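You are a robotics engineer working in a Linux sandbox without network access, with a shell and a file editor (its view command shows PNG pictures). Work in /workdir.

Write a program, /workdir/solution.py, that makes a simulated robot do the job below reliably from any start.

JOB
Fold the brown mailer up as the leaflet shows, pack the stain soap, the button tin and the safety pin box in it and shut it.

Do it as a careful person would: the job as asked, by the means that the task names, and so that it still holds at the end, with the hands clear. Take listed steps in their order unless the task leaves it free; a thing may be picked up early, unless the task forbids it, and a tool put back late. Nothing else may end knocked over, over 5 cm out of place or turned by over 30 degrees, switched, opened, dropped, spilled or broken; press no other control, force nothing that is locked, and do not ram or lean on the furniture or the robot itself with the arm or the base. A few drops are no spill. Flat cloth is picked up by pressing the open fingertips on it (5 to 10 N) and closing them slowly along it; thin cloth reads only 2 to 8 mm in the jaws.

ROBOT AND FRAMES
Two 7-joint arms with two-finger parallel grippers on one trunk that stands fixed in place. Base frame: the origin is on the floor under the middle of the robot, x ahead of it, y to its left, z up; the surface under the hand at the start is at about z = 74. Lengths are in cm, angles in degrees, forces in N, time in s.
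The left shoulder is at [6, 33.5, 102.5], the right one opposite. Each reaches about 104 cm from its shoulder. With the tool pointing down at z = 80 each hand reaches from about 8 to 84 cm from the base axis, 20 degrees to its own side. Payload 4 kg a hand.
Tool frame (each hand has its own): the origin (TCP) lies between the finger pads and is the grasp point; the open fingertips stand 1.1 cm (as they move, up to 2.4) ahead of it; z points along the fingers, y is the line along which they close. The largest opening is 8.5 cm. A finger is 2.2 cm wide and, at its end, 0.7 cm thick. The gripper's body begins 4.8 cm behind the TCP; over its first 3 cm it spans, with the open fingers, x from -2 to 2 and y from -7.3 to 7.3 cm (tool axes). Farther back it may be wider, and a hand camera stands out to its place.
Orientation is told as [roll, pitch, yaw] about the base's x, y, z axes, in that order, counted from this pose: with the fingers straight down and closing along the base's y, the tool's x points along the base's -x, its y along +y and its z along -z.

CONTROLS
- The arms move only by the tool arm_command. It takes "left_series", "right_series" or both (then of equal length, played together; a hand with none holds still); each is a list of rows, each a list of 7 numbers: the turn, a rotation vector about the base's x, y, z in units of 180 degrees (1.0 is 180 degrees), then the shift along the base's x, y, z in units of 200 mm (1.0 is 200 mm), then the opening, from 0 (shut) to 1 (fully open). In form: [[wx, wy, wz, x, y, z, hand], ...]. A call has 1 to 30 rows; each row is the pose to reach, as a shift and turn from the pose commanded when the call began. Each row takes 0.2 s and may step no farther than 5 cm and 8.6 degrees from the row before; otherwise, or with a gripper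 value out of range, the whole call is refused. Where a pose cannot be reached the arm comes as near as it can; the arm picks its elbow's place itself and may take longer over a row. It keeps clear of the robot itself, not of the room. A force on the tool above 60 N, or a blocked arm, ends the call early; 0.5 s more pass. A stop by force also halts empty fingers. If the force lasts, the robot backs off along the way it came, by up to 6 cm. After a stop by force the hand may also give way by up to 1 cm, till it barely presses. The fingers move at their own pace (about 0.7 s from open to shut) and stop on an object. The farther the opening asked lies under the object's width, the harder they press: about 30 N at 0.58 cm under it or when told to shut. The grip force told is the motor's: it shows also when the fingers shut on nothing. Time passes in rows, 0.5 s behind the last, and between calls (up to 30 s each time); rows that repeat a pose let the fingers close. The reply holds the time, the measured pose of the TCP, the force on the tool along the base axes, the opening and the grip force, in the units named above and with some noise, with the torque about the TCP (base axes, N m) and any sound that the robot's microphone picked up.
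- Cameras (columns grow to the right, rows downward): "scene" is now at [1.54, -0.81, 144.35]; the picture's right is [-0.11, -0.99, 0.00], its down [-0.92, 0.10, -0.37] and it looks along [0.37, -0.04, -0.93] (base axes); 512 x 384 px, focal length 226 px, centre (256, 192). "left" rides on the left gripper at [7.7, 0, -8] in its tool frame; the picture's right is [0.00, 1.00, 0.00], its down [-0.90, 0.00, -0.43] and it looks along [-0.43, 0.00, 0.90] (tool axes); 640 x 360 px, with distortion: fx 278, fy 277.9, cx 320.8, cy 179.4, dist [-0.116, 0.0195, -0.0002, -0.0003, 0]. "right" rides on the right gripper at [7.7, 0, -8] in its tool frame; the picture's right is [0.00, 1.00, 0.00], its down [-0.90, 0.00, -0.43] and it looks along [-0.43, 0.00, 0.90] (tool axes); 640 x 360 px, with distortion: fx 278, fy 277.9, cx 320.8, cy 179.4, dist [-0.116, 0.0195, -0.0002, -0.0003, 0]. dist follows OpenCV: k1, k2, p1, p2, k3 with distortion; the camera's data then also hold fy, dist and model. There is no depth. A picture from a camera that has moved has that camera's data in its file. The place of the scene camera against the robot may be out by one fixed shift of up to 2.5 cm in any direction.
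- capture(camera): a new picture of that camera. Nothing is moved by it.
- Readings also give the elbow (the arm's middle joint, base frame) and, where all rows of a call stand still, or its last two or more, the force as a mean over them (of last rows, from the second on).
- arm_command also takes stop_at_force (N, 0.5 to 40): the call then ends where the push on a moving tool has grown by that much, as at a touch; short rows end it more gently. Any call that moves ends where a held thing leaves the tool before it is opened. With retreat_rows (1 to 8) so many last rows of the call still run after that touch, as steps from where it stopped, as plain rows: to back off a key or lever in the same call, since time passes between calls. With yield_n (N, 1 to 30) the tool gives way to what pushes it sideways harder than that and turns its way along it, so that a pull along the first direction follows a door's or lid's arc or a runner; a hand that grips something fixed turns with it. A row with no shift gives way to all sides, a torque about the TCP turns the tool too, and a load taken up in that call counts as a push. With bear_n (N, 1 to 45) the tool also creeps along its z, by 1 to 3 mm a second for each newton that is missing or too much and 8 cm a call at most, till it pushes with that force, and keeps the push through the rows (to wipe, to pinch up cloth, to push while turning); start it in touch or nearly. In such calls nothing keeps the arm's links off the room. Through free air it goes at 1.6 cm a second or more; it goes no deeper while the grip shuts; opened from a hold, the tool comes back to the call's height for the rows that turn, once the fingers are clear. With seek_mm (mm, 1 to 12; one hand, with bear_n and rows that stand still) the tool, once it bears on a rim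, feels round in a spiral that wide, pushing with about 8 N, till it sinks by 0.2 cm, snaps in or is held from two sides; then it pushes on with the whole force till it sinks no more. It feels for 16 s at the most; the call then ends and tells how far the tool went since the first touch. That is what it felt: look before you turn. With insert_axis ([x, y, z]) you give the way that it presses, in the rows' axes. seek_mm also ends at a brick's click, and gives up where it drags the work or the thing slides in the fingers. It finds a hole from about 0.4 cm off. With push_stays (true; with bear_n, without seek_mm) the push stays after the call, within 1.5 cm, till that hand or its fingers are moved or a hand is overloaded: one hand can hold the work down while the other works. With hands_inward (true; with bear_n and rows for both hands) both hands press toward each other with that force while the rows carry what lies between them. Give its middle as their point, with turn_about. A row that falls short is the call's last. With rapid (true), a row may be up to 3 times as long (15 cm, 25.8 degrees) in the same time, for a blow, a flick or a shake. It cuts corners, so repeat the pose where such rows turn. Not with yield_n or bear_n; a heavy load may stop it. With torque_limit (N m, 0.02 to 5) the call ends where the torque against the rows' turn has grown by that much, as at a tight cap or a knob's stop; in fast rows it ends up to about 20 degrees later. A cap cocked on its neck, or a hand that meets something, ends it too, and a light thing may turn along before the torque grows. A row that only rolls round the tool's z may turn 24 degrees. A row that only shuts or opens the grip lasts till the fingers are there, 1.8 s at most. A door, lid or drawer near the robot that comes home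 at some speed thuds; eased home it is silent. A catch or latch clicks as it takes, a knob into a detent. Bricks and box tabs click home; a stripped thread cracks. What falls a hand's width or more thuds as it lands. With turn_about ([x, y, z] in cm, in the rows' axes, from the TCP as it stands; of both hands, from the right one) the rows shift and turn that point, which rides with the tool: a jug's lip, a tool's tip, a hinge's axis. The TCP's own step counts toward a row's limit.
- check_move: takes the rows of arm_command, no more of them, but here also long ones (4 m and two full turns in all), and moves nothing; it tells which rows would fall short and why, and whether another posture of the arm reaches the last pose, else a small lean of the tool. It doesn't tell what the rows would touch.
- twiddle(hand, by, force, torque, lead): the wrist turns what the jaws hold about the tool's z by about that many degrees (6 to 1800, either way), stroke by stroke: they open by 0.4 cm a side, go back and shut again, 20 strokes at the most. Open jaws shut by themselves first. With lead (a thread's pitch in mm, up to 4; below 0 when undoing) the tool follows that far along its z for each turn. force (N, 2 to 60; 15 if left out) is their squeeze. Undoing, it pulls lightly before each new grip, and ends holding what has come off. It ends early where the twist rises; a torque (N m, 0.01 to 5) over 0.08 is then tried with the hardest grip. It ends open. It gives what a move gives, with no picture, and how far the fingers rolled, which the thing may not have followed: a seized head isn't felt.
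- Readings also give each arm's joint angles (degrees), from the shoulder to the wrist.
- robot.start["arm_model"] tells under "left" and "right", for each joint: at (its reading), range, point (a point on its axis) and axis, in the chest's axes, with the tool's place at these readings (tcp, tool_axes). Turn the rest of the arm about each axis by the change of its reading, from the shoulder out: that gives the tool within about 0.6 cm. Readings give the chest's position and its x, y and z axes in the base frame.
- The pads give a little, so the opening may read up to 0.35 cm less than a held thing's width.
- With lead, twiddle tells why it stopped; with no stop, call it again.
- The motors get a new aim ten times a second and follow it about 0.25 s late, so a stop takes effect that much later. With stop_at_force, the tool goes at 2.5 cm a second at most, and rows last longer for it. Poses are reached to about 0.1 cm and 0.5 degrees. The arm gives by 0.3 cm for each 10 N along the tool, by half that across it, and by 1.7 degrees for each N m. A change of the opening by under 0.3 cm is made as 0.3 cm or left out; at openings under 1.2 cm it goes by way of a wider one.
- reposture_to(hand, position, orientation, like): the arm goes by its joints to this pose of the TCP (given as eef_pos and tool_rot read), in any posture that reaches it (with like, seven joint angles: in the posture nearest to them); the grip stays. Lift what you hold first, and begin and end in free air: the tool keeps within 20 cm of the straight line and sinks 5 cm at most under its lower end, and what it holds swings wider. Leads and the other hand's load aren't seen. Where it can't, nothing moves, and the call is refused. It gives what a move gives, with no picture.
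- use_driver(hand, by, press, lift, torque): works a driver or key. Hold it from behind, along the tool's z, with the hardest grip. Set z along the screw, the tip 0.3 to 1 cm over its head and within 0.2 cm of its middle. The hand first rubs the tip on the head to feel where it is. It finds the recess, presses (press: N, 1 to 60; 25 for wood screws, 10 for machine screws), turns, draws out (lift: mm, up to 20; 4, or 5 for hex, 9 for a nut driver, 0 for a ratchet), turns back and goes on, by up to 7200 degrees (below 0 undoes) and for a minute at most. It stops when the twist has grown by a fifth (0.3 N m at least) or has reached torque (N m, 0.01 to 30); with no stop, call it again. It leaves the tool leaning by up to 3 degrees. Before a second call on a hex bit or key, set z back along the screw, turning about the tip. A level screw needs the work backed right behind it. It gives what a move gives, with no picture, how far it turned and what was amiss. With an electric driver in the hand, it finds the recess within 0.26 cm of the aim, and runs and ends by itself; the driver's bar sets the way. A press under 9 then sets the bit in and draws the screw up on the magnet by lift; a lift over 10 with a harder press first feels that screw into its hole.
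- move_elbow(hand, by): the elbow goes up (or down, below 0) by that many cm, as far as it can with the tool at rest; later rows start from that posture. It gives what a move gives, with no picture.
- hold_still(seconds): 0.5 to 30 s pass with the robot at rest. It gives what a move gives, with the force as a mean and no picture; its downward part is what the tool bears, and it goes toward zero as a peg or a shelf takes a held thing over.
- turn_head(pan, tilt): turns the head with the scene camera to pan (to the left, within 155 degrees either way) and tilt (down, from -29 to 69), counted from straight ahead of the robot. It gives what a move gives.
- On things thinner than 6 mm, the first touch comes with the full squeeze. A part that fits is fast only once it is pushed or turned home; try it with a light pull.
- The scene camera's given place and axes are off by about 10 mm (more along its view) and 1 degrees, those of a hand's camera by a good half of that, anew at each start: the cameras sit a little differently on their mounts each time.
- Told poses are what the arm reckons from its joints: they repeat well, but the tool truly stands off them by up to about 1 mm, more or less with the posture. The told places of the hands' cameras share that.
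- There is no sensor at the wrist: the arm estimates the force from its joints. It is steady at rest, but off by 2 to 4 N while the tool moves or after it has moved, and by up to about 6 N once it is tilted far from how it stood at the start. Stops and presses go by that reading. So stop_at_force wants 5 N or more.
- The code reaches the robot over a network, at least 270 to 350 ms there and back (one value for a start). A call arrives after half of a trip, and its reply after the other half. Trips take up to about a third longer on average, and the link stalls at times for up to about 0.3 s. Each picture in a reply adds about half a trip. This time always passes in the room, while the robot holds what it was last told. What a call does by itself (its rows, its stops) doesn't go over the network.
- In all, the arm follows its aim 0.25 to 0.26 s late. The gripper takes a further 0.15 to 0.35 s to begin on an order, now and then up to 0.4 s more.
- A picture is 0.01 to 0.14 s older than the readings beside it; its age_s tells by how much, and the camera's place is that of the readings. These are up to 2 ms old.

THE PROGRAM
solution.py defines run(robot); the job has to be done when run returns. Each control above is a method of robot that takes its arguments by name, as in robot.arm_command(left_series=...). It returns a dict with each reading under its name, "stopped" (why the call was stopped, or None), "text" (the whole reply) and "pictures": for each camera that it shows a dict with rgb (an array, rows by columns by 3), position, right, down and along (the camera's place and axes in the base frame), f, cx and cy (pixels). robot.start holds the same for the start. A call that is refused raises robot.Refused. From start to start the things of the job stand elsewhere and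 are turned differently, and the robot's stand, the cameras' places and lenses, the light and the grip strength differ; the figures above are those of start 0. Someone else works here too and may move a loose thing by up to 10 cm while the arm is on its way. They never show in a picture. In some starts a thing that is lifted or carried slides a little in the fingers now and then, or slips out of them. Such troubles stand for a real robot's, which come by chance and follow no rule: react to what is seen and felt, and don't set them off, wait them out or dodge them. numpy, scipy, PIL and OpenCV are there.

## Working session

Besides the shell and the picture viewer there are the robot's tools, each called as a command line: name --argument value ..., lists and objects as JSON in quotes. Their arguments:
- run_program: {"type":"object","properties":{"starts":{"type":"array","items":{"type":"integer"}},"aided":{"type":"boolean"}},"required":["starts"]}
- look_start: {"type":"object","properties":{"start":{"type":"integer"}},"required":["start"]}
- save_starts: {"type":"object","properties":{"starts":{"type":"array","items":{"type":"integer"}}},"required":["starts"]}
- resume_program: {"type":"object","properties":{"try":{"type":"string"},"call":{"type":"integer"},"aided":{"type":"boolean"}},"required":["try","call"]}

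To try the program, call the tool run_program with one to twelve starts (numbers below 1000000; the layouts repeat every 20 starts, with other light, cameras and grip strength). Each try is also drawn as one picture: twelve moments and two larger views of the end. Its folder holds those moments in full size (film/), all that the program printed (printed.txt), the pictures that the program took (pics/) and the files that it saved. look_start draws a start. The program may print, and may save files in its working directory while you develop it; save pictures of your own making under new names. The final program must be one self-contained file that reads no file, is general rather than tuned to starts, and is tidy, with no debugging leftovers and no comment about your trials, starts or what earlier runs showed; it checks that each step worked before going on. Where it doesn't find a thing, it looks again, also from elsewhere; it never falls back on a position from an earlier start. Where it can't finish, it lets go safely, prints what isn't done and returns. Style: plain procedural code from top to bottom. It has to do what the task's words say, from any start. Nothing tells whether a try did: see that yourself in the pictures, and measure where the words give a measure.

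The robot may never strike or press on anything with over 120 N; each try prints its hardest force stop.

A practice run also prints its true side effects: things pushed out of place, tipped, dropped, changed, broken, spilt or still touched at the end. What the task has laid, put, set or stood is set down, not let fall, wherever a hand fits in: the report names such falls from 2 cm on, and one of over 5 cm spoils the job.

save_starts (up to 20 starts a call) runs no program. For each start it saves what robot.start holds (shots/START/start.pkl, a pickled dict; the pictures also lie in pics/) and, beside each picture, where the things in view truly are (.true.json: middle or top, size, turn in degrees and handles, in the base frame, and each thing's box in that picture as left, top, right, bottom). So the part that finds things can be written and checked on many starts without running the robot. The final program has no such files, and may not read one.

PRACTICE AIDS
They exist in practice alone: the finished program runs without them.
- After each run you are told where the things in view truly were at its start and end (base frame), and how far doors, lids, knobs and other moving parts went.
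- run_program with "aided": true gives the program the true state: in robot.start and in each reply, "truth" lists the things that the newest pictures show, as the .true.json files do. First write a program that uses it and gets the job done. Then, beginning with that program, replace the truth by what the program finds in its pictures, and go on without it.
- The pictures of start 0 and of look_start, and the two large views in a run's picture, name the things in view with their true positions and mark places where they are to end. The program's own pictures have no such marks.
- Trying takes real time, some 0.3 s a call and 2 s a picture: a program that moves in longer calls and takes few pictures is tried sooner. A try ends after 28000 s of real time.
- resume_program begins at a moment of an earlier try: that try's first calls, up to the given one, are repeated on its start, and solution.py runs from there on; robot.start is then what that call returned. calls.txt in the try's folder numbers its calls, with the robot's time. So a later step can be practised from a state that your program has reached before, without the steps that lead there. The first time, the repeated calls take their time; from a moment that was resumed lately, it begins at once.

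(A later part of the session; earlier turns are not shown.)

```bash
cd /workdir && cat dev/dbg.py && cat dev/mock.py && cat dev/mock_more.py && cat res.sh mk.sh && cat dev/ed.py
```

```text
# ================================================================ DEBUG
import pickle, base64, time as _time, traceback
np.set_printoptions(precision=2, suppress=True, linewidth=200)
DBG = {'n': 0, 'truth': {}, 'resume': None, 'quiet': False}
SH = {'front wall': 'front', 'back wall': 'back', 'lid': 'lid', 'tuck flap': 'tuck'}
for _s, _a in NAME.items():
    for _b, _c in (('front ear', 'front ear'), ('back ear', 'back ear'), ('outer wall', 'outer'), ('wall top', 'top'), ('inner wall', 'inner'), ('lid wing', 'wing')):
        SH[_a + ' ' + _b] = (_c, _s)
def _short(k): return k[0].upper() if isinstance(k, str) else ('l' if k[1] > 0 else 'r') + ''.join(w[0] for w in k[0].split())
class Proxy:
    def __init__(s, r): s.r = r; s.Refused = r.Refused; s.start = dict(r.start)
    def __getattr__(s, name):
        def call(**k):
            DBG['n'] += 1
            rep = getattr(s.r, name)(**k)
            for t in rep.get('truth') or []:
                DBG['truth'][t['name'].replace('brown mailer ', '')] = t
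            txt = rep.get('text', '')
            if name == 'arm_command' and (rep.get('stopped') or 'heard' in txt or 'out of reach' in txt) and ('left the tool' not in str(rep.get('stopped')) or 'pack' in now['task']) and ('as much as' not in str(rep.get('stopped')) or 'heard' in txt):
                h = [l for l in txt.split('\n') if 'heard' in l or 'out of reach' in l]
                print(f"   [{DBG['n']}] {str(rep.get('stopped'))[:110]} {' '.join(h)[:160]}")
            if name == 'arm_command' and DBG.get('v'):
                now['reply'] = rep
                hs = [h for h in NAME if NAME[h] + '_series' in k or np.linalg.norm(reading(h, 'wrist_force')) > 6]
                x = ''
                if DBG['v'] > 1 and min(fingertip(h)[2] for h in hs) < 14:
                    DBG['n'] += 1; T = {t['name'].replace('brown mailer ', ''): t for t in s.r.capture(camera='scene')['truth']}
                    x = ' '.join(f"{_short(SH[k])}={T[k]['now']:.0f}" for k in SH if k in T and abs(T[k]['now'] - DBG.get(('v', k), 0)) > .6)
                    DBG.update({('v', k): T[k]['now'] for k in SH if k in T})
                    m = T.get('brown mailer')
                    if m: x += f" box{(box_axes().T @ (vec(*m['centre']) - box_origin()))[:2].round(1)}{m['yaw'] + 90 - model['yaw']:.0f}"
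                print(f"    {DBG['n']} " + ' '.join(f"{NAME[h][0]}{fingertip(h).round(2)}F{(box_axes().T @ reading(h, 'wrist_force')).round().astype(int)}" + (f"q{reading(h, 'joint angles').round().astype(int)}" if DBG.get('q') else '') for h in hs), x)
            return rep
        return call
def report(tag=''):
    T = DBG['truth']; m = T.get('brown mailer')
    s = ' '.join(f"{_short(SH[k])}={T[k]['now']:.0f}" + (f"({model[SH[k]]:.0f})" if abs(T[k]['now'] - model[SH[k]]) > 4 else '')
                 for k in SH if k in T and (abs(T[k]['now'] - DBG.get(('was', k), 0)) > 2.5 or abs(T[k]['now'] - model[SH[k]]) > 8))
    for k in SH:
        if k in T and abs(T[k]['now'] - DBG.get(('was', k), 0)) > 2.5: DBG['was', k] = T[k]['now']
    s += ' |' + ''.join(f" {_short(k)}{model[k]:.0f}" for k in SH.values() if abs(model[k] - DBG.get(('m', k), 0)) > 1.5)
    DBG.update({('m', k): model[k] for k in SH.values() if abs(model[k] - DBG.get(('m', k), 0)) > 1.5})
    if 0: s = ' '.join(f"{_short(k)}={model[k]:.0f}" for k in SH.values() if abs(model[k]) > 2)
    e = f" err {model['x'] - m['centre'][0]:.2f} {model['y'] - m['centre'][1]:.2f} {(model['yaw'] - m['yaw'] - 90 + 180) % 360 - 180:.1f}" if m else ''
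    print(f"  {tag}[{DBG['n']}] {model['x']:.1f} {model['y']:.1f} {model['yaw']:.1f}{e} sh{DBG.get('share', 0):.2f} {s}")
def peek(tag, *cams):
    DBG['truth'] = {}
    for c in cams or ('scene',): now['robot'].capture(camera=c)
    report(tag + ' ')
    print('     ' + ' '.join(f"{NAME[h][0]}{fingertip(h)} F{(box_axes().T @ reading(h, 'wrist_force')).round()} w{reading(h, 'gripper_width')}" for h in NAME))
_look, _fit, _attempt, _survey, _begin = look, fit, attempt, survey, begin
def fit(*a):
    r = _fit(*a); DBG['share'] = r[1]; return r
def look(*a):
    DBG['truth'] = {}
    try: _look(*a)
    finally: report()
def survey():
    if DBG['resume']: return
    _survey(); report('survey '); print('  edge', now['edge'])
def begin(robot):
    _begin(Proxy(robot))
    if DBG['resume']:
        m, n, DBG['n'], DBG['first'], now['robot'].start['arm_model'] = pickle.loads(base64.b64decode(DBG['resume']))
        model.update(m); now.update(n)
        for h in NAME: now[h] = [*measured(h), n[h][2]] if np.linalg.norm(measured(h)[0] - n[h][0]) > .5 else n[h]
class Halt(BaseException): pass
def attempt(task, *a):
    if DBG.get('first'):
        if task != DBG['first']: return
        DBG['first'] = None
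    if task == DBG.get('last'): raise Halt()
    print(f"{task} @{DBG['n']} t={now['reply']['time_s']:.0f}")
    pickle.dump((model, {k: v for k, v in now.items() if k not in ('robot', 'reply')}, DBG['n'], task, now['robot'].start['arm_model']), open(f"state_{DBG['n']}.pkl", 'wb'))
    return _attempt(task, *a)
_run = run
def run(robot):
    try: _run(robot)
    except Halt: pickle.dump((model, {k: v for k, v in now.items() if k not in ('robot', 'reply')}, DBG['n'], DBG.get('last'), now['robot'].start['arm_model']), open(f"state_{DBG['n']}.pkl", 'wb'))
    except Exception: print(traceback.format_exc()[-1500:])
    print(f"end @{DBG['n']} t={now['reply']['time_s']:.0f}")
_spot = spot_good
def spot_good(name, view):
    p, s = _spot(name, view); t = DBG['truth'].get(name)
    if name not in now['task']: return p, s
    if p is not None and t and np.linalg.norm(p[:2] - t['centre'][:2]) < .7 and not is_inside(p): return p, s
    if p is None: print(f"   [{DBG['n']}] {name}: none", t and t['centre'])
    else: print(f"   [{DBG['n']}] {name}: {p} mis {fit_good(name, [s], p)[1]:.2f}" + (f" err {p[:3] - [*t['centre'][:2], t['foot_top_z'][0]]} {(p[3] - t['yaw'] + 90) % 180 - 90:.0f} tilt {t['tilt']}" if t else '') + (f" box {on_mailer(p[:3])}" if is_inside(p) else ''))
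    return p, s
def tr():
    T = {t['name'].replace('brown mailer ', ''): t for t in now['robot'].capture(camera='scene').get('truth') or []}
    return T
def trs(*names):
    T = tr(); m = T.get('brown mailer'); inv = {v: k for k, v in SH.items()}
    return ' '.join(f"{_short(n)}={T[inv[n]]['now']:.1f}" if inv[n] in T else f"{_short(n)}=?" for n in names) + (f" box{(box_axes().T @ (vec(*m['centre']) - box_origin()))[:2].round(1)}{(m['yaw'] + 90 - model['yaw'] + 180) % 360 - 180:.0f}" if m else '')
def fs(h): return f"{NAME[h][0]}{fingertip(h).round(2)}F{(box_axes().T @ reading(h, 'wrist_force')).round().astype(int)}"
import os,sys,pickle,re,numpy as np,cv2,collections
from scipy.spatial.transform import Rotation as Rot
sys.path.insert(0,'/workdir')
from dev.kin import fkj,track
np.set_printoptions(precision=1,suppress=True,linewidth=200)
L=pickle.load(open('/workdir/dev/lay.pkl','rb'))
src=open('/workdir/sol.py').read()
G={}; exec(src,G); now,model,NAME=G['now'],G['model'],G['NAME']
G0=dict(G)
def boxd(Q,lo,hi):
    d=np.maximum(np.array(lo)-Q,Q-np.array(hi)); return np.linalg.norm(np.maximum(d,0),axis=1)+np.minimum(d.max(1),0)
def hand_pts(o):
    w=o*4.25; s=2.37-G['finger_length'](o); ky=np.interp(o,[0,.5,1],[6.3,6.8,7]); ks=np.interp(o,[0,.5,1],[8.7,10,11.2]); P=[]
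    for a in(1,-1):
        for b in(1,-1):
            P+=[(a*1.05,b*(w+.65),s),(a*1.25,b*(w+3.05),s+4.9),(a*1.9,b*ky,ks)]
            P+=[(9.7,a*1.7,12.35+b*1.65),(-5.5,a*2.5,12.5+b*1.85),(7.8,a*4.7,17.7+b*1.7)]
    P+=[(4.7*np.cos(t),4.7*np.sin(t),z) for t in np.arange(8)*np.pi/4 for z in(17,22,27,33)]
    P=np.array(P); P[:,2]=2.37-P[:,2]; return P
def hand_d(X,p,R,o,fingers=True):
    Q=(X-p)@R; Q[:,2]=2.37-Q[:,2]; w=o*4.25; r=np.hypot(Q[:,0],Q[:,1]); ky=np.interp(o,[0,.5,1],[6.3,6.8,7]); ks=np.interp(o,[0,.5,1],[8.7,10,11.2])
    cyl=lambda rad,a,b:(lambda d:np.linalg.norm(np.maximum(d,0),axis=1)+np.minimum(d.max(1),0))(np.c_[r-rad,np.maximum(a-Q[:,2],Q[:,2]-b)])
    D={'knuckle':boxd(Q,(-1.9,-ky,ks-.8),(1.9,ky,ks+1)),'body':cyl(3.8,10.4,16),'cam':boxd(Q,(3,-1.7,10.7),(9.7,1.7,14)),'box':boxd(Q,(-5.5,-2.5,10.7),(-3,2.5,14.4)),'bar':boxd(Q,(3,-4.7,16),(7.8,4.7,19.5)),'wrist':cyl(4.7,16,36)}
    if fingers: D['finger']=boxd(Q,(-1.25,-w-3,3.5),(1.25,w+3,7.5))
    k=min(D,key=lambda k:D[k].min()); return D[k].min(),k,D[k].argmin()
class Robot:
    class Refused(Exception): pass
    def __init__(s,n):
        s.start=pickle.load(open(f'/workdir/shots/{n}/start.pkl','rb')); s.l=L[n]; s.rows=0; s.calls=0
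        s.q={h:np.array(s.start[h+'_joint angles']) for h in NAME.values()}
        s.c={h:[np.array(s.start[h+'_eef_pos']),Rot.from_euler('xyz',s.start[h+'_tool_rot'],degrees=True).as_matrix()@G['DOWN'],1] for h in s.q}
        s.P={h:fkj(h,s.q[h])[2] for h in s.q}; s.w=collections.defaultdict(dict); s.cloud=None
    def note(s,k,v,info=''):
        d=s.w[now['task']]
        if k not in d or v<d[k][0]: d[k]=(v,info)
    def reply(s):
        r={'stopped':None,'text':'','chest position':[0,0,102.49]}
        for h,(p,R,o) in s.c.items():
            r.update({h+'_eef_pos':p,h+'_tool_rot':Rot.from_matrix(R@G['DOWN']).as_euler('xyz',degrees=True),h+'_gripper_width':max(o*8.5,.3),h+'_wrist_force':[0,0,0],h+'_joint angles':s.q[h],h+'_gripper_force':0})
        return r
    def check(s,h):
        q=s.q[h]; P=s.P[h]; p,R,o=s.c[h]; E,Y=s.l['E'],s.l['Yr']; H=h[0].upper()
        t=G['box_axes']().T@(p+R[:,2]*2.3-G['box_origin']()); i=f"tip{t.round(0)} q{q.round(0)}"
        s.note(H+'q7',(175-abs(q[6]))/2,i); s.note(H+'q6lo',q[5]/3,i); s.note(H+'q6hi',(117-q[5])/2,i); s.note(H+'q4',min(145-q[3],q[3]-15)/1.5,i); s.note(H+'q2',(126-abs(q[1]))/2,i); s.note(H+'q135',(175-abs(q[[0,2,4]]).max())/2,i)
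        s.note(H+'ik',3 if np.linalg.norm(fkj(h,q)[0]-p)<.3 else -9,i)
        X=hand_pts(o)@R.T+p; A=np.vstack([np.linspace(P[3],P[5],6)]); 
        def room(X):
            lf=np.maximum((E+35.3+np.clip(X[:,2]-74,0,28)*.43-X[:,0])*.92,np.maximum(Y+73-X[:,1],X[:,2]-102))
            g=s.l['T']; b=g.get('goods board') or dict(centre=g['stain soap']['centre'],yaw=g['button tin']['yaw'])
            Q=(X-[*b['centre'][:2],74])@G['turn']([0,0,1],b['yaw'])
            return {'leaflet':lf,'basket':np.maximum(Y+96-X[:,1],X[:,2]-84),'backwall':E+52-X[:,0],'leftwall':Y+121-X[:,1],'rightwall':X[:,1]-Y+34,'shelf':np.maximum(148-X[:,2],E+17-X[:,0]),
                    **({'board':np.minimum(boxd(Q,(-7,-14,0),(7,14,.9)),boxd(Q,(-3.3,-11.5,0),(3.3,11.5,2.6)))+1} if 'pack' not in now['task'] else {})}
        for k,d in room(X).items(): s.note(H+k,d.min(),i)
        for k,d in room(A).items(): s.note(H+'arm'+k,d.min()-6.5,i)
        s.note(H+'armtable',A[:,2].min()-74-6.5,i)
        g='left' if h=='right' else 'right'
        d,k,_=hand_d(X,*s.c[g]); s.note('hands',d,H+' to '+k+' '+i)
        B=np.linspace(s.P[g][3],s.P[g][5],6); s.note('arms',np.linalg.norm(A[:,None]-B,axis=2).min()-11,i); s.note('armhand',np.linalg.norm(X[:,None]-B,axis=2).min()-5.5,i)
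        key=tuple(model.values())
        if s.cloud is None or s.cloud[0]!=key: s.cloud=key,G['outline_points'](model)[0],[n for n in G['PANELS'] for _ in G['SAMPLES'][n][0]]
        d,k,j=hand_d(s.cloud[1],p,R,o,False); s.note(H+'card',d+1.5,f'{k}-{s.cloud[2][j]} '+i)
    def arm_command(s,left_series=None,right_series=None,**kw):
        ser={h:x for h,x in(('left',left_series),('right',right_series)) if x}; c0={h:list(s.c[h]) for h in ser}; s.calls+=1
        assert len({len(x) for x in ser.values()})==1
        for k in range(len(next(iter(ser.values())))):
            s.rows+=1
            for h,x in ser.items():
                r=np.array(x[k]); p=c0[h][0]+r[3:6]*20; R=Rot.from_rotvec(r[:3]*np.pi).as_matrix()@c0[h][1]
                assert np.linalg.norm(p-s.c[h][0])<5 and np.degrees(Rot.from_matrix(R@s.c[h][1].T).magnitude())<8.6
                s.c[h]=[p,R,r[6]]; s.q[h],s.P[h]=track(h,s.q[h],p,R)
            if k%2 or k==len(x)-1:
                for h in ser: s.check(h)
        return s.reply()
    def reposture_to(s,hand,position,orientation,like):
        s.note(hand[0].upper()+'swing',(75-abs(np.array(like)-s.q[hand]).max())/5,f'{s.q[hand].round()}->{np.round(like)}')
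        s.q[hand],s.P[hand]=track(hand,like,*s.c[hand][:2]); s.check(hand); return s.reply()
    def hold_still(s,seconds): return s.reply()
    def move_elbow(s,**k): return s.reply()
def trial(n):
    G.update(G0); r=Robot(n); l=L[n]; T=l['T']; b=T['brown mailer']
    def find_blank(v): model.update(x=b['centre'][0],y=b['centre'][1],yaw=b['yaw']+90)
    def map_table(v):
        X,Y=np.meshgrid(G['MAP_X']-l['E'],G['MAP_Y']-l['Yr'],indexing='ij'); g=T.get('goods board') or dict(centre=T['stain soap']['centre'],yaw=T['button tin']['yaw'])
        Q=np.stack([X+l['E']-g['centre'][0],Y+l['Yr']-g['centre'][1],X*0],2)@G['turn']([0,0,1],g['yaw'])
        free=(X<50)&(Y>0)&(Y<96)&~((X>35)&(Y>73))&~((abs(Q[...,0])<7)&(abs(Q[...,1])<14))
        now['edge']=l['E']; now['room']=cv2.distanceTransform(free.astype(np.uint8),cv2.DIST_L2,5)/2
    def look(*a):
        X=G['outline_points'](model)[0]; r.note('room',G['sample'](now['room'],G['map_cells'](X[X[:,2]<78])[None]).min()+1,f"{model['x']:.0f} {model['y']:.1f}")
    def feel_edge(side,rotation,crease,outward,radius):
        beside=lambda d,z:G['at'](*(crease+outward*(d+1.05)),z,rotation)
        G['go'](side,[beside(radius+.9,14),beside(radius+.9,0)])
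        return lambda a,b,d=0:beside((radius-b)*G['cos'](a),max(0,(radius-b)*G['sin'](a)-d))
    G.update(find_blank=find_blank,map_table=map_table,look=look,feel_edge=feel_edge,take_view=lambda s:None,prepare=lambda *a:None,fit=lambda *a:(dict(model),1),locate=lambda *a:True)
    exec(open('/workdir/dev/mock_more.py').read(),dict(G=G,r=r,T=T,np=np,now=now,model=model))
    if os.environ.get('FROM'):
        def steps():
            S=G0['steps'](); i=[k for k,t in enumerate(S) if t[0].startswith(os.environ['FROM'])][0]
            model.update(dict.fromkeys(G['PANELS'],90),lid=-12,tuck=72,floor=0,yaw=0,x=min(43,now['edge']+20)); model['wing',1]=model['wing',-1]=82
            model['y']=G['best_place'](model['x'],(-14,30)); G['rest'](1,-1); G['ready']((125,-5),(-270,15)); r.w.clear(); return S[i:]
        G['steps']=steps
    if os.environ.get('TO'):
        G['steps']=lambda S=G['steps']:(lambda s:s[:[k for k,t in enumerate(s) if t[0].startswith(os.environ['TO'])][0]+1])(S())
    G['run'](r); return n,dict(r.w),r.rows,r.calls
if __name__=='__main__':
    from multiprocessing import Pool
    ns=[int(a) for a in sys.argv[2:]] or range(20); res=Pool(2).map(trial,ns); print('rows',res[0][2:])
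    for task in max((r[1] for r in res),key=len):
        if not re.search(sys.argv[1],task): continue
        bad=collections.defaultdict(list)
        for n,w,_,_ in res:
            for k,(v,i) in w.get(task,{}).items():
                if v<float(os.environ.get("TH",2)) and re.search(os.environ.get("K",""),k): bad[k].append((round(v,1),n,i))
        for k,b in bad.items(): b.sort(); print(f'{task[:22]:22} {k} {b[0][0]} #{b[0][1]} x{len(b)} {re.sub(r"[.] *| +"," ",b[0][2])}')
_P={n:np.array([*T[n]['centre'][:2],74.9,T[n]['yaw']]) for n in G['GOODS']}
def _spot(name,view): now['goods'][name]=_P[name].copy(); return _P[name].copy(),None
_put=G['set_down']
def _p():
    t=G['fingertip'](-1); _put(); n=now['task'][12:]; _P[n]=np.r_[G['box_origin']()+G['box_axes']()@[t[0],t[1],.3],model['yaw']+(90 if t[0]<-8 else 0)]
_nudge=G['nudge']
def _n(c,side):
    _nudge(c,side); n=now['task'][12:]; _P[n][:3]+=G['box_axes']()@[0,side*(7.2-(c[:,1]*side).max()),0]
_go=G['go']
def _g(side,path,**k):
    if 'stop_at_force' in k: path=[G['drawn_back'](path[-1],1 if k['stop_at_force']>8 else .5)]
    _go(side,path,**k)
_bg,_wp=G['best_grasp'],G['way_to_porch']
def _b(name,p):
    import time; t=time.process_time(); x=_bg(name,p); r.note('grasp',x[0]+.5,f'{x[1]:.0f} w{x[2]} cpu{time.process_time()-t:.1f}'); return x
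def _w(name,lane):
    import time; t=time.process_time(); x=_wp(name,lane); t=time.process_time()-t
    tr=np.array(G['through']([p[0] for p in x],8)); r.note('way',G['path_room'](x)+.6,f'cpu{t:.1f}'); r.note('over',G['goods_room'](name,tr).min()-1); return x
G.update(spot_good=_spot,fit_good=lambda n,s,p,*a:(p,0),carry=lambda w,p,**k:_g(-1,p,**k),set_down=_p,nudge=_n,go=_g,best_grasp=_b,way_to_porch=_w)
#!/bin/sh
# ./res.sh <run number> <call> [extra files] : build solution.py that resumes from a saved state
f=$(find runs/$1_start* -name "state_$2.pkl" | head -1); r=$1; shift; shift
python3 -c "import base64,sys; print('DBG[\"resume\"] =', base64.b64encode(open('$f','rb').read()))" > dev/_state.py
./mk.sh dev/dbg.py dev/_state.py "$@"; echo $f
#!/bin/sh
# ./mk.sh [extra files] -> sol.py (final program) and solution.py (with extras appended)
cat src/[a-e]_*.py > sol.py; cat sol.py "$@" > solution.py; python3 -m py_compile solution.py
import re
A,B,C,D,E=['/workdir/src/'+n for n in('a_base.py','b_see.py','c_fold.py','d_pack.py','e_run.py')]
def sub(f,a,b,n=1):
    s=open(f).read(); assert s.count(a)==n,(f,a,s.count(a)); open(f,'w').write(s.replace(a,b))
def fn(f,name,new):
    """replace top-level function"""
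    s=open(f).read(); m=re.search(r'^def '+name+r'\(.*?(?=^\S|\Z)(?<=\n)',s[:],re.S|re.M)
    i=s.index('def '+name+'(') if s.startswith('def '+name+'(') else s.index('\ndef '+name+'(')+1
    m=re.compile(r'\n(?=\S)').search(s,i); j=m.end() if m else len(s)
    open(f,'w').write(s[:i]+(new.strip('\n')+'\n'+('\n\n' if m else '') if new.strip() else '')+s[j:])
```

```bash
cd /workdir && ls runs | tail -12 && ls runs/076_start20 && cat runs/076_start20/printed.txt | cut -c1-220 && cat dev/x.py && cat mont.py
```

```text
071_start2
072_start2
073_start2
074_start2
075_start2
076_start20
076_start26
076_start29
076_start34
077_start20
077_start29
077_start34
calls.txt
film
film.png
pics
printed.txt
solution.py
state_110.pkl
state_132.pkl
state_197.pkl
state_214.pkl
state_22.pkl
state_234.pkl
state_69.pkl
  survey [22] 33.7 11.9 -25.9 err 0.02 0.01 0.1 sh0.94  |
  edge 19.75
squaring the blank @22 t=54
  [32] 34.1 12.8 -9.1 err 0.04 0.12 -0.1 sh0.98  |
  [41] 34.3 12.9 -4.0 err -0.02 0.04 -0.0 sh0.98  |
  [50] 34.3 12.9 -3.1 err -0.03 0.12 -0.1 sh0.98  |
  [60] 34.3 12.9 -2.6 err -0.01 0.09 0.4 sh0.98  |
  [69] 34.3 12.9 -2.3 err -0.01 0.07 -0.3 sh0.98  |
folding the front wall @69 t=163
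  [90] 34.8 12.8 -1.5 err -0.01 0.00 -0.5 sh0.98  |
  [110] 35.4 12.7 -0.6 err 0.02 0.02 -0.6 sh0.98  | F70
pulling the blank forward @110 t=282
  [121] 31.6 12.6 0.2 err 0.00 -0.04 0.2 sh0.98  |
  [132] 30.9 12.5 0.1 err -0.00 -0.01 0.1 sh0.98  |
lifting the lid @132 t=334
   [154] None left hand out of reach, approached as far as the arm can: row 3 (row 3: the arm would meet the other arm; short by 0.3 cm and 0.0 degrees)
lifting the lid: a pose is out of reach
  [168] 30.9 12.6 0.6 err -0.02 -0.05 -0.4 sh0.96 F=70 |
  [197] 30.8 12.7 0.7 err 0.06 0.09 -0.3 sh0.94  | B36 L12 T3
folding the back wall @197 t=497
  [214] 30.7 12.7 0.8 err -0.03 0.11 -0.2 sh0.92  | B76 L-14 T0
pushing the blank back @214 t=569
  [224] 38.3 15.0 -0.6 err -0.03 0.11 0.4 sh0.94  | B72 L-16
  [234] 39.4 15.4 -0.5 err -0.01 0.08 -0.5 sh0.94  | T2
folding the left ears @234 t=620
  [253] 37.8 12.9 14.1 err -0.05 0.08 0.1 sh0.84 lbe=8(84) | F63 B76 T1 lfe-6 lbe84
   [257] stopped in row 8 (left hand): the arm was blocked; the commanded pose is now the measured one 
folding the left ears: stopped in row 8 (left hand): the arm was blocked; the commanded pose is now the measured one
  [266] 38.0 12.9 14.2 err -0.01 -0.08 0.2 sh0.82 lfe=88(-6) lbe=8(84) | T-1
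   [271] None left hand out of reach, approached as far as the arm can: row 8 (row 8: joint 4 at its end (1 is at the shoulder); short by 3.3 cm and 0.0 degrees)
folding the left ears: a pose is out of reach
  [280] 38.3 13.0 14.3 err 0.06 -0.11 0.3 sh0.82 lfe=87(-6) lbe=8(84) | B73
Not done, from folding the left ears on: it failed three times
end @282 t=772
DBG.update(last='pulling the blank forward')
def fold_front():
    v = -3.5
    ready((180, 15), (0, 15))
    press(LEFT, .5, -2, lean(24, 0, 180), .8, 1.15); print(fs(LEFT), trs('front'))
    go(RIGHT, [at(-11, -17, 18, lean(0, 0, 0))])
    arc = feel_edge(RIGHT, lean(0, 0, 0), vec(-5.65, v), vec(-1, 0), 6.25)
    tip = lambda p: (box_axes().T @ (p[0] + p[1][:, 2] * 2.37 - box_origin())).round(2)
    print('felt', fs(RIGHT), tip(arc(0, 0)))
    go(RIGHT, [arc(0, 1.3)] * 3); print(0, fs(RIGHT), fs(LEFT), trs('front'))
    for a, b in ((0, 4), (4, 8), (8, 14), (14, 22), (22, 32)):
        go(RIGHT, [arc(angle, 1.3) for angle in range(a + 2, b + 1, 2)]); print(b, fs(RIGHT), fs(LEFT), trs('front'))
    raise Halt()
import sys,cv2,glob,numpy as np
run=sorted(glob.glob('runs/*'))[-1] if sys.argv[1]=='-' else glob.glob(f'runs/{sys.argv[1]}*')[0]
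fs=[]
for a in sys.argv[2:] or ['pics/*.png']:
    fs+=[f for f in sorted(glob.glob(f'{run}/{a}')) if '/pics/000_' not in f]
ims=[]
for f in fs:
    a=cv2.imread(f)
    if 'left' in f or 'right' in f: a=a[::-1,::-1]
    s=min(640/a.shape[1],400/a.shape[0]) if len(fs)<=9 else min(480/a.shape[1],300/a.shape[0])
    a=cv2.resize(a,None,fx=s,fy=s,interpolation=cv2.INTER_AREA); cv2.putText(a,f.split('/')[-1][:-4],(4,16),0,.55,(0,0,255),2); ims.append(a)
H=max(a.shape[0] for a in ims); Wd=max(a.shape[1] for a in ims); n=(2 if len(ims)<=4 else 3) if len(ims)<=9 else 4; n=min(n,len(ims))
o=np.zeros((H*((len(ims)+n-1)//n),Wd*n,3),np.uint8)
for i,a in enumerate(ims): o[i//n*H:i//n*H+a.shape[0],i%n*Wd:i%n*Wd+a.shape[1]]=a
cv2.imwrite('v/m.png',o); print(run,len(ims))
```

View /workdir/start0/pics/000_scene.png

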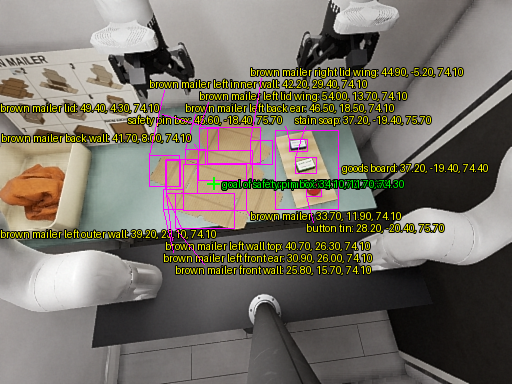

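```bash
cd /workdir && grep -rh "out of reach" runs/*/printed.txt | cut -c1-260 | sed 's/^ *\[[0-9]*\] *//' | sort | uniq | head -30; for s in 26 29 34; do echo == $s; cut -c1-200 runs/076_start$s/printed.txt | grep -v "out of reach"; done; head -5 runs/076_start20/calls.txt | cut -c1-300
```

```text
None left hand out of reach, approached as far as the arm can: row 3 (row 3: the arm would meet the other arm; short by 0.3 cm and 0.0 degrees)
None left hand out of reach, approached as far as the arm can: row 8 (row 8: joint 4 at its end (1 is at the shoulder); short by 3.3 cm and 0.0 degrees)
None right hand out of reach, approached as far as the arm can: row 4 (row 4: the arm would meet the other arm; short by 0.7 cm and 3.0 degrees)
None right hand out of reach, approached as far as the arm can: row 5 (row 5: the arm would meet the other arm; short by 0.4 cm and 2.0 degrees)
None right hand out of reach, approached as far as the arm can: row 5 (row 5: the arm would meet the other arm; short by 1.3 cm and 5.0 degrees)
REACH ["right hand out of reach, approached as far as the arm can: row 1 (row 1: the arm would meet the robot's body; short by 1.4 cm and 7.0 degrees)"]
REACH ["right hand out of reach, approached as far as the arm can: row 1 (row 1: the arm would meet the robot's body; short by 1.5 cm and 8.0 degrees)"]
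REACH ["right hand out of reach, approached as far as the arm can: row 4 (row 4: the arm would meet the robot's body; short by 0.4 cm and 2.0 degrees)"]
REACH ['right hand out of reach, approached as far as the arm can: row 1 (row 1: joint 6 at its end (1 is at the shoulder); short by 1.6 cm and 1.0 degrees)']
REACH ['right hand out of reach, approached as far as the arm can: row 7 (row 7: joint 6 at its end (1 is at the shoulder); short by 1.8 cm and 2.0 degrees)']
SHORT left 0.3 4.7 [41.7, 36.4, 23.3, 144.9, -174.2, 24.3, 148.6] ['left hand out of reach, approached as far as the arm can: row 1 (row 1: joint 4, 5 at its end (1 is at the shoulder); short by 0.3 cm and 5.0 degrees)']
SHORT left 0.3 5.1 [47.4, 37.0, 31.5, 144.9, -161.7, 23.9, 136.0] ['left hand out of reach, approached as far as the arm can: row 3 (row 3: joint 4 at its end (1 is at the shoulder); short by 0.2 cm and 5.0 degrees)']
SHORT right 0.7 8.0 [-31.0, 125.9, -102.4, 107.6, 72.1, 30.8, 175.5] ['right hand out of reach, approached as far as the arm can: row 7 (row 7: joint 2, 7 at its end (1 is at the shoulder); short by 0.5 cm and 4.0 degrees)']
folding the left ears: a pose is out of reach
lifting the lid: a pose is out of reach
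== 26
  survey [23] 44.2 23.8 -29.7 err -0.07 0.06 0.3 sh0.96  |
  edge 24.75
squaring the blank @23 t=58
  [34] 40.4 24.5 -17.6 err -0.01 0.14 0.4 sh0.98  |
  [43] 39.7 25.5 -4.1 err 0.03 0.07 -0.1 sh0.98  |
  [53] 39.7 25.5 -1.3 err 0.03 0.14 0.7 sh0.98  |
folding the front wall @53 t=134
  [74] 40.2 25.6 -0.5 err -0.07 0.07 0.5 sh0.98  | F70
pulling the blank forward @74 t=197
  [85] 35.4 25.2 -0.1 err 0.01 0.09 -0.1 sh0.98  |
  [94] 34.5 25.1 -0.0 err -0.01 0.12 -0.0 sh0.98  | F68
lifting the lid @94 t=246
  [121] 34.5 25.2 0.1 err -0.01 0.07 0.1 sh0.75  |
  [151] 34.4 25.3 0.4 err -0.05 0.20 0.4 sh0.96 F=70 |
  [182] 34.4 25.3 0.6 err 0.03 0.13 0.6 sh0.96  |
Not done, from lifting the lid on: it failed three times
end @184 t=456
== 29
  survey [23] 39.8 9.0 -16.0 err 0.02 -0.00 0.0 sh0.95  |
  edge 24.75
squaring the blank @23 t=59
  [33] 40.0 7.7 -3.0 err 0.07 0.12 0.0 sh0.98  |
  [42] 39.9 7.6 -1.3 err 0.07 0.07 -0.3 sh0.98  |
folding the front wall @42 t=104
  [63] 40.5 7.5 -0.5 err 0.07 0.01 -0.5 sh0.98  | F70
pulling the blank forward @63 t=167
  [74] 35.3 9.7 0.1 err 0.01 0.05 0.1 sh0.98 F=70 | F67
  [84] 34.4 10.0 -0.3 err 0.00 0.03 -0.3 sh0.97  |
lifting the lid @84 t=216
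  [112] 34.5 10.2 -0.0 err 0.00 0.11 -0.0 sh0.96  | F65 B35 L14
folding the back wall @112 t=295
  [129] 34.4 10.2 -0.2 err 0.04 0.11 -0.2 sh0.92  | B75 L-15 T-2
pushing the blank back @129 t=368
  [140] 42.6 8.6 0.2 err 0.03 0.02 0.2 sh0.94  | F68 B71
folding the left ears @140 t=400
  [159] 42.4 9.2 3.0 err -0.01 0.10 -0.0 sh0.94 lfe=86 lbe=92(84) | F64 B66 T-0 lfe84 lbe84
folding the right ears @159 t=476
  [178] 43.9 13.4 23.4 err 0.02 0.04 -0.6 sh0.91 L=-18 rfe=2(84) | F69 T1 rfe84 rbe2
  [192] 44.0 13.4 23.1 err -0.01 0.08 0.1 sh0.96 rbe=87 | F71 B70 lfe82 rfe1 rbe83
  [206] 44.1 13.4 23.0 err -0.00 0.06 -0.0 sh0.96 rfe=85 | F65 T-1 rfe84
raising the right wall @206 t=636
  [228] 44.3 13.5 23.4 err 0.15 0.06 0.4 sh0.94 ro=38 rt=38(78) | L-17 ro38 rt78 ri5
raising the left wall @228 t=701
   [243] stopped in row 9 (left hand): the arm was blocked (upper arm on something outside); the commanded pose is now  
raising the left wall: stopped in row 9 (left hand): the arm was blocked (upper arm on something outside); the commanded pose is now the measured one
  [252] 44.7 13.5 24.0 err 0.09 0.10 -0.0 sh0.81 lt=37(0) rt=37(78) | lbe86 ro36
raising the left wall: the edge of the card is not felt
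  [272] 45.1 13.2 24.7 err 0.08 0.05 -0.3 sh0.82 lt=37(0) ro=36 rt=37(78) |
raising the left wall: the edge of the card is not felt
  [291] 45.6 12.5 25.3 err 0.15 0.08 0.3 sh0.81 lt=37(0) rt=37(78) | F63
Not done, from raising the left wall on: it failed three times
end @293 t=873
== 34
  survey [23] 36.8 28.9 2.5 err 0.02 -0.10 0.5 sh0.95  |
  edge 24.75
squaring the blank @23 t=59
  [33] 39.5 21.4 0.7 err 0.08 -0.04 0.7 sh0.98  |
  [42] 39.8 20.2 0.3 err 0.05 -0.07 0.3 sh0.98  |
folding the front wall @42 t=106
  [63] 40.1 20.2 0.6 err 0.05 -0.07 0.6 sh0.98  | F2
  [82] 40.6 20.2 1.4 err 0.12 -0.04 0.4 sh0.98  |
  [101] 41.1 20.2 2.2 err 0.15 -0.03 0.2 sh0.98  |
Not done, from folding the front wall on: it failed three times
end @103 t=296
1 5.8 s arm_command
2 7.7 s reposture_to
3 10.4 s arm_command
4 15.6 s arm_command
5 15.8 s capture
```

```bash
cd /workdir && sed -n '132,198p' runs/076_start20/calls.txt | awk '{printf "%s:%s%s ", $1,$2,substr($4,1,1)} END{print ""}'; grep "out of reach" runs/076_start26/printed.txt | cut -c1-150;  sed -n '94,122p' runs/076_start26/calls.txt | awk '{printf "%s:%s%s ", $1,$2,substr($4,1,1)} END{print ""}'; ls runs/076_start20/film runs/076_start26/film; python3 mont.py 076_start26 'film/*'
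```

```text
132:334.4c 133:339.7a 134:341.4r 135:344.6a 136:347.3a 137:348.9a 138:351.4a 139:353.4a 140:355.1a 141:357.1a 142:361.8a 143:368.6a 144:369.6a 145:372.4a 146:373.7a 147:374.7a 148:377.1a 149:379.5a 150:381.3a 151:382.7a 152:384.1a 153:391.0a 154:392.4a 155:394.4a 156:395.8a 157:396.8a 158:399.6a 159:401.0a 160:402.7a 161:409.6a 162:410.8a 163:411.1c 164:411.6c 165:414.6a 166:414.9c 167:415.4c 168:417.9a 169:423.0a 170:424.8r 171:427.9a 172:430.7a 173:432.3a 174:434.7a 175:436.7a 176:437.7a 177:439.7a 178:441.3a 179:443.1a 180:447.8a 181:454.6a 182:455.6a 183:458.4a 184:460.0a 185:462.4a 186:464.8a 187:466.6a 188:468.1a 189:469.5a 190:476.3a 191:481.5a 192:486.6a 193:489.4a 194:496.2a 195:497.3a 196:497.6c 197:498.1c 198:505.3a 
   [111] None right hand out of reach, approached as far as the arm can: row 5 (row 5: the arm would meet the other arm; short by 0.4 cm and 2.0 degre
lifting the lid: a pose is out of reach
   [137] None right hand out of reach, approached as far as the arm can: row 5 (row 5: the arm would meet the other arm; short by 1.3 cm and 5.0 degre
lifting the lid: a pose is out of reach
   [169] None right hand out of reach, approached as far as the arm can: row 4 (row 4: the arm would meet the other arm; short by 0.7 cm and 3.0 degre
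lifting the lid: a pose is out of reach
94:247.1c 95:252.5a 96:254.3r 97:257.5a 98:260.4a 99:262.0a 100:265.2a 101:267.2a 102:268.3a 103:270.8a 104:275.5a 105:282.3a 106:283.4a 107:285.9a 108:287.5a 109:288.9a 110:291.6a 111:294.2a 112:296.3a 113:297.7a 114:299.4a 115:301.4a 116:302.9a 117:303.9a 118:310.8a 119:312.0a 120:312.4c 121:312.9c 122:318.3a 
runs/076_start20/film:
00_0s.png
01_30s.png
02_70s.png
03_98s.png
04_127s.png
05_181s.png
06_231s.png
07_326s.png
08_412s.png
09_512s.png
10_715s.png
11_772s.png

runs/076_start26/film:
00_0s.png
01_26s.png
02_47s.png
03_77s.png
04_110s.png
05_129s.png
06_169s.png
07_203s.png
08_260s.png
09_328s.png
10_386s.png
11_456s.png
runs/076_start26 12
```

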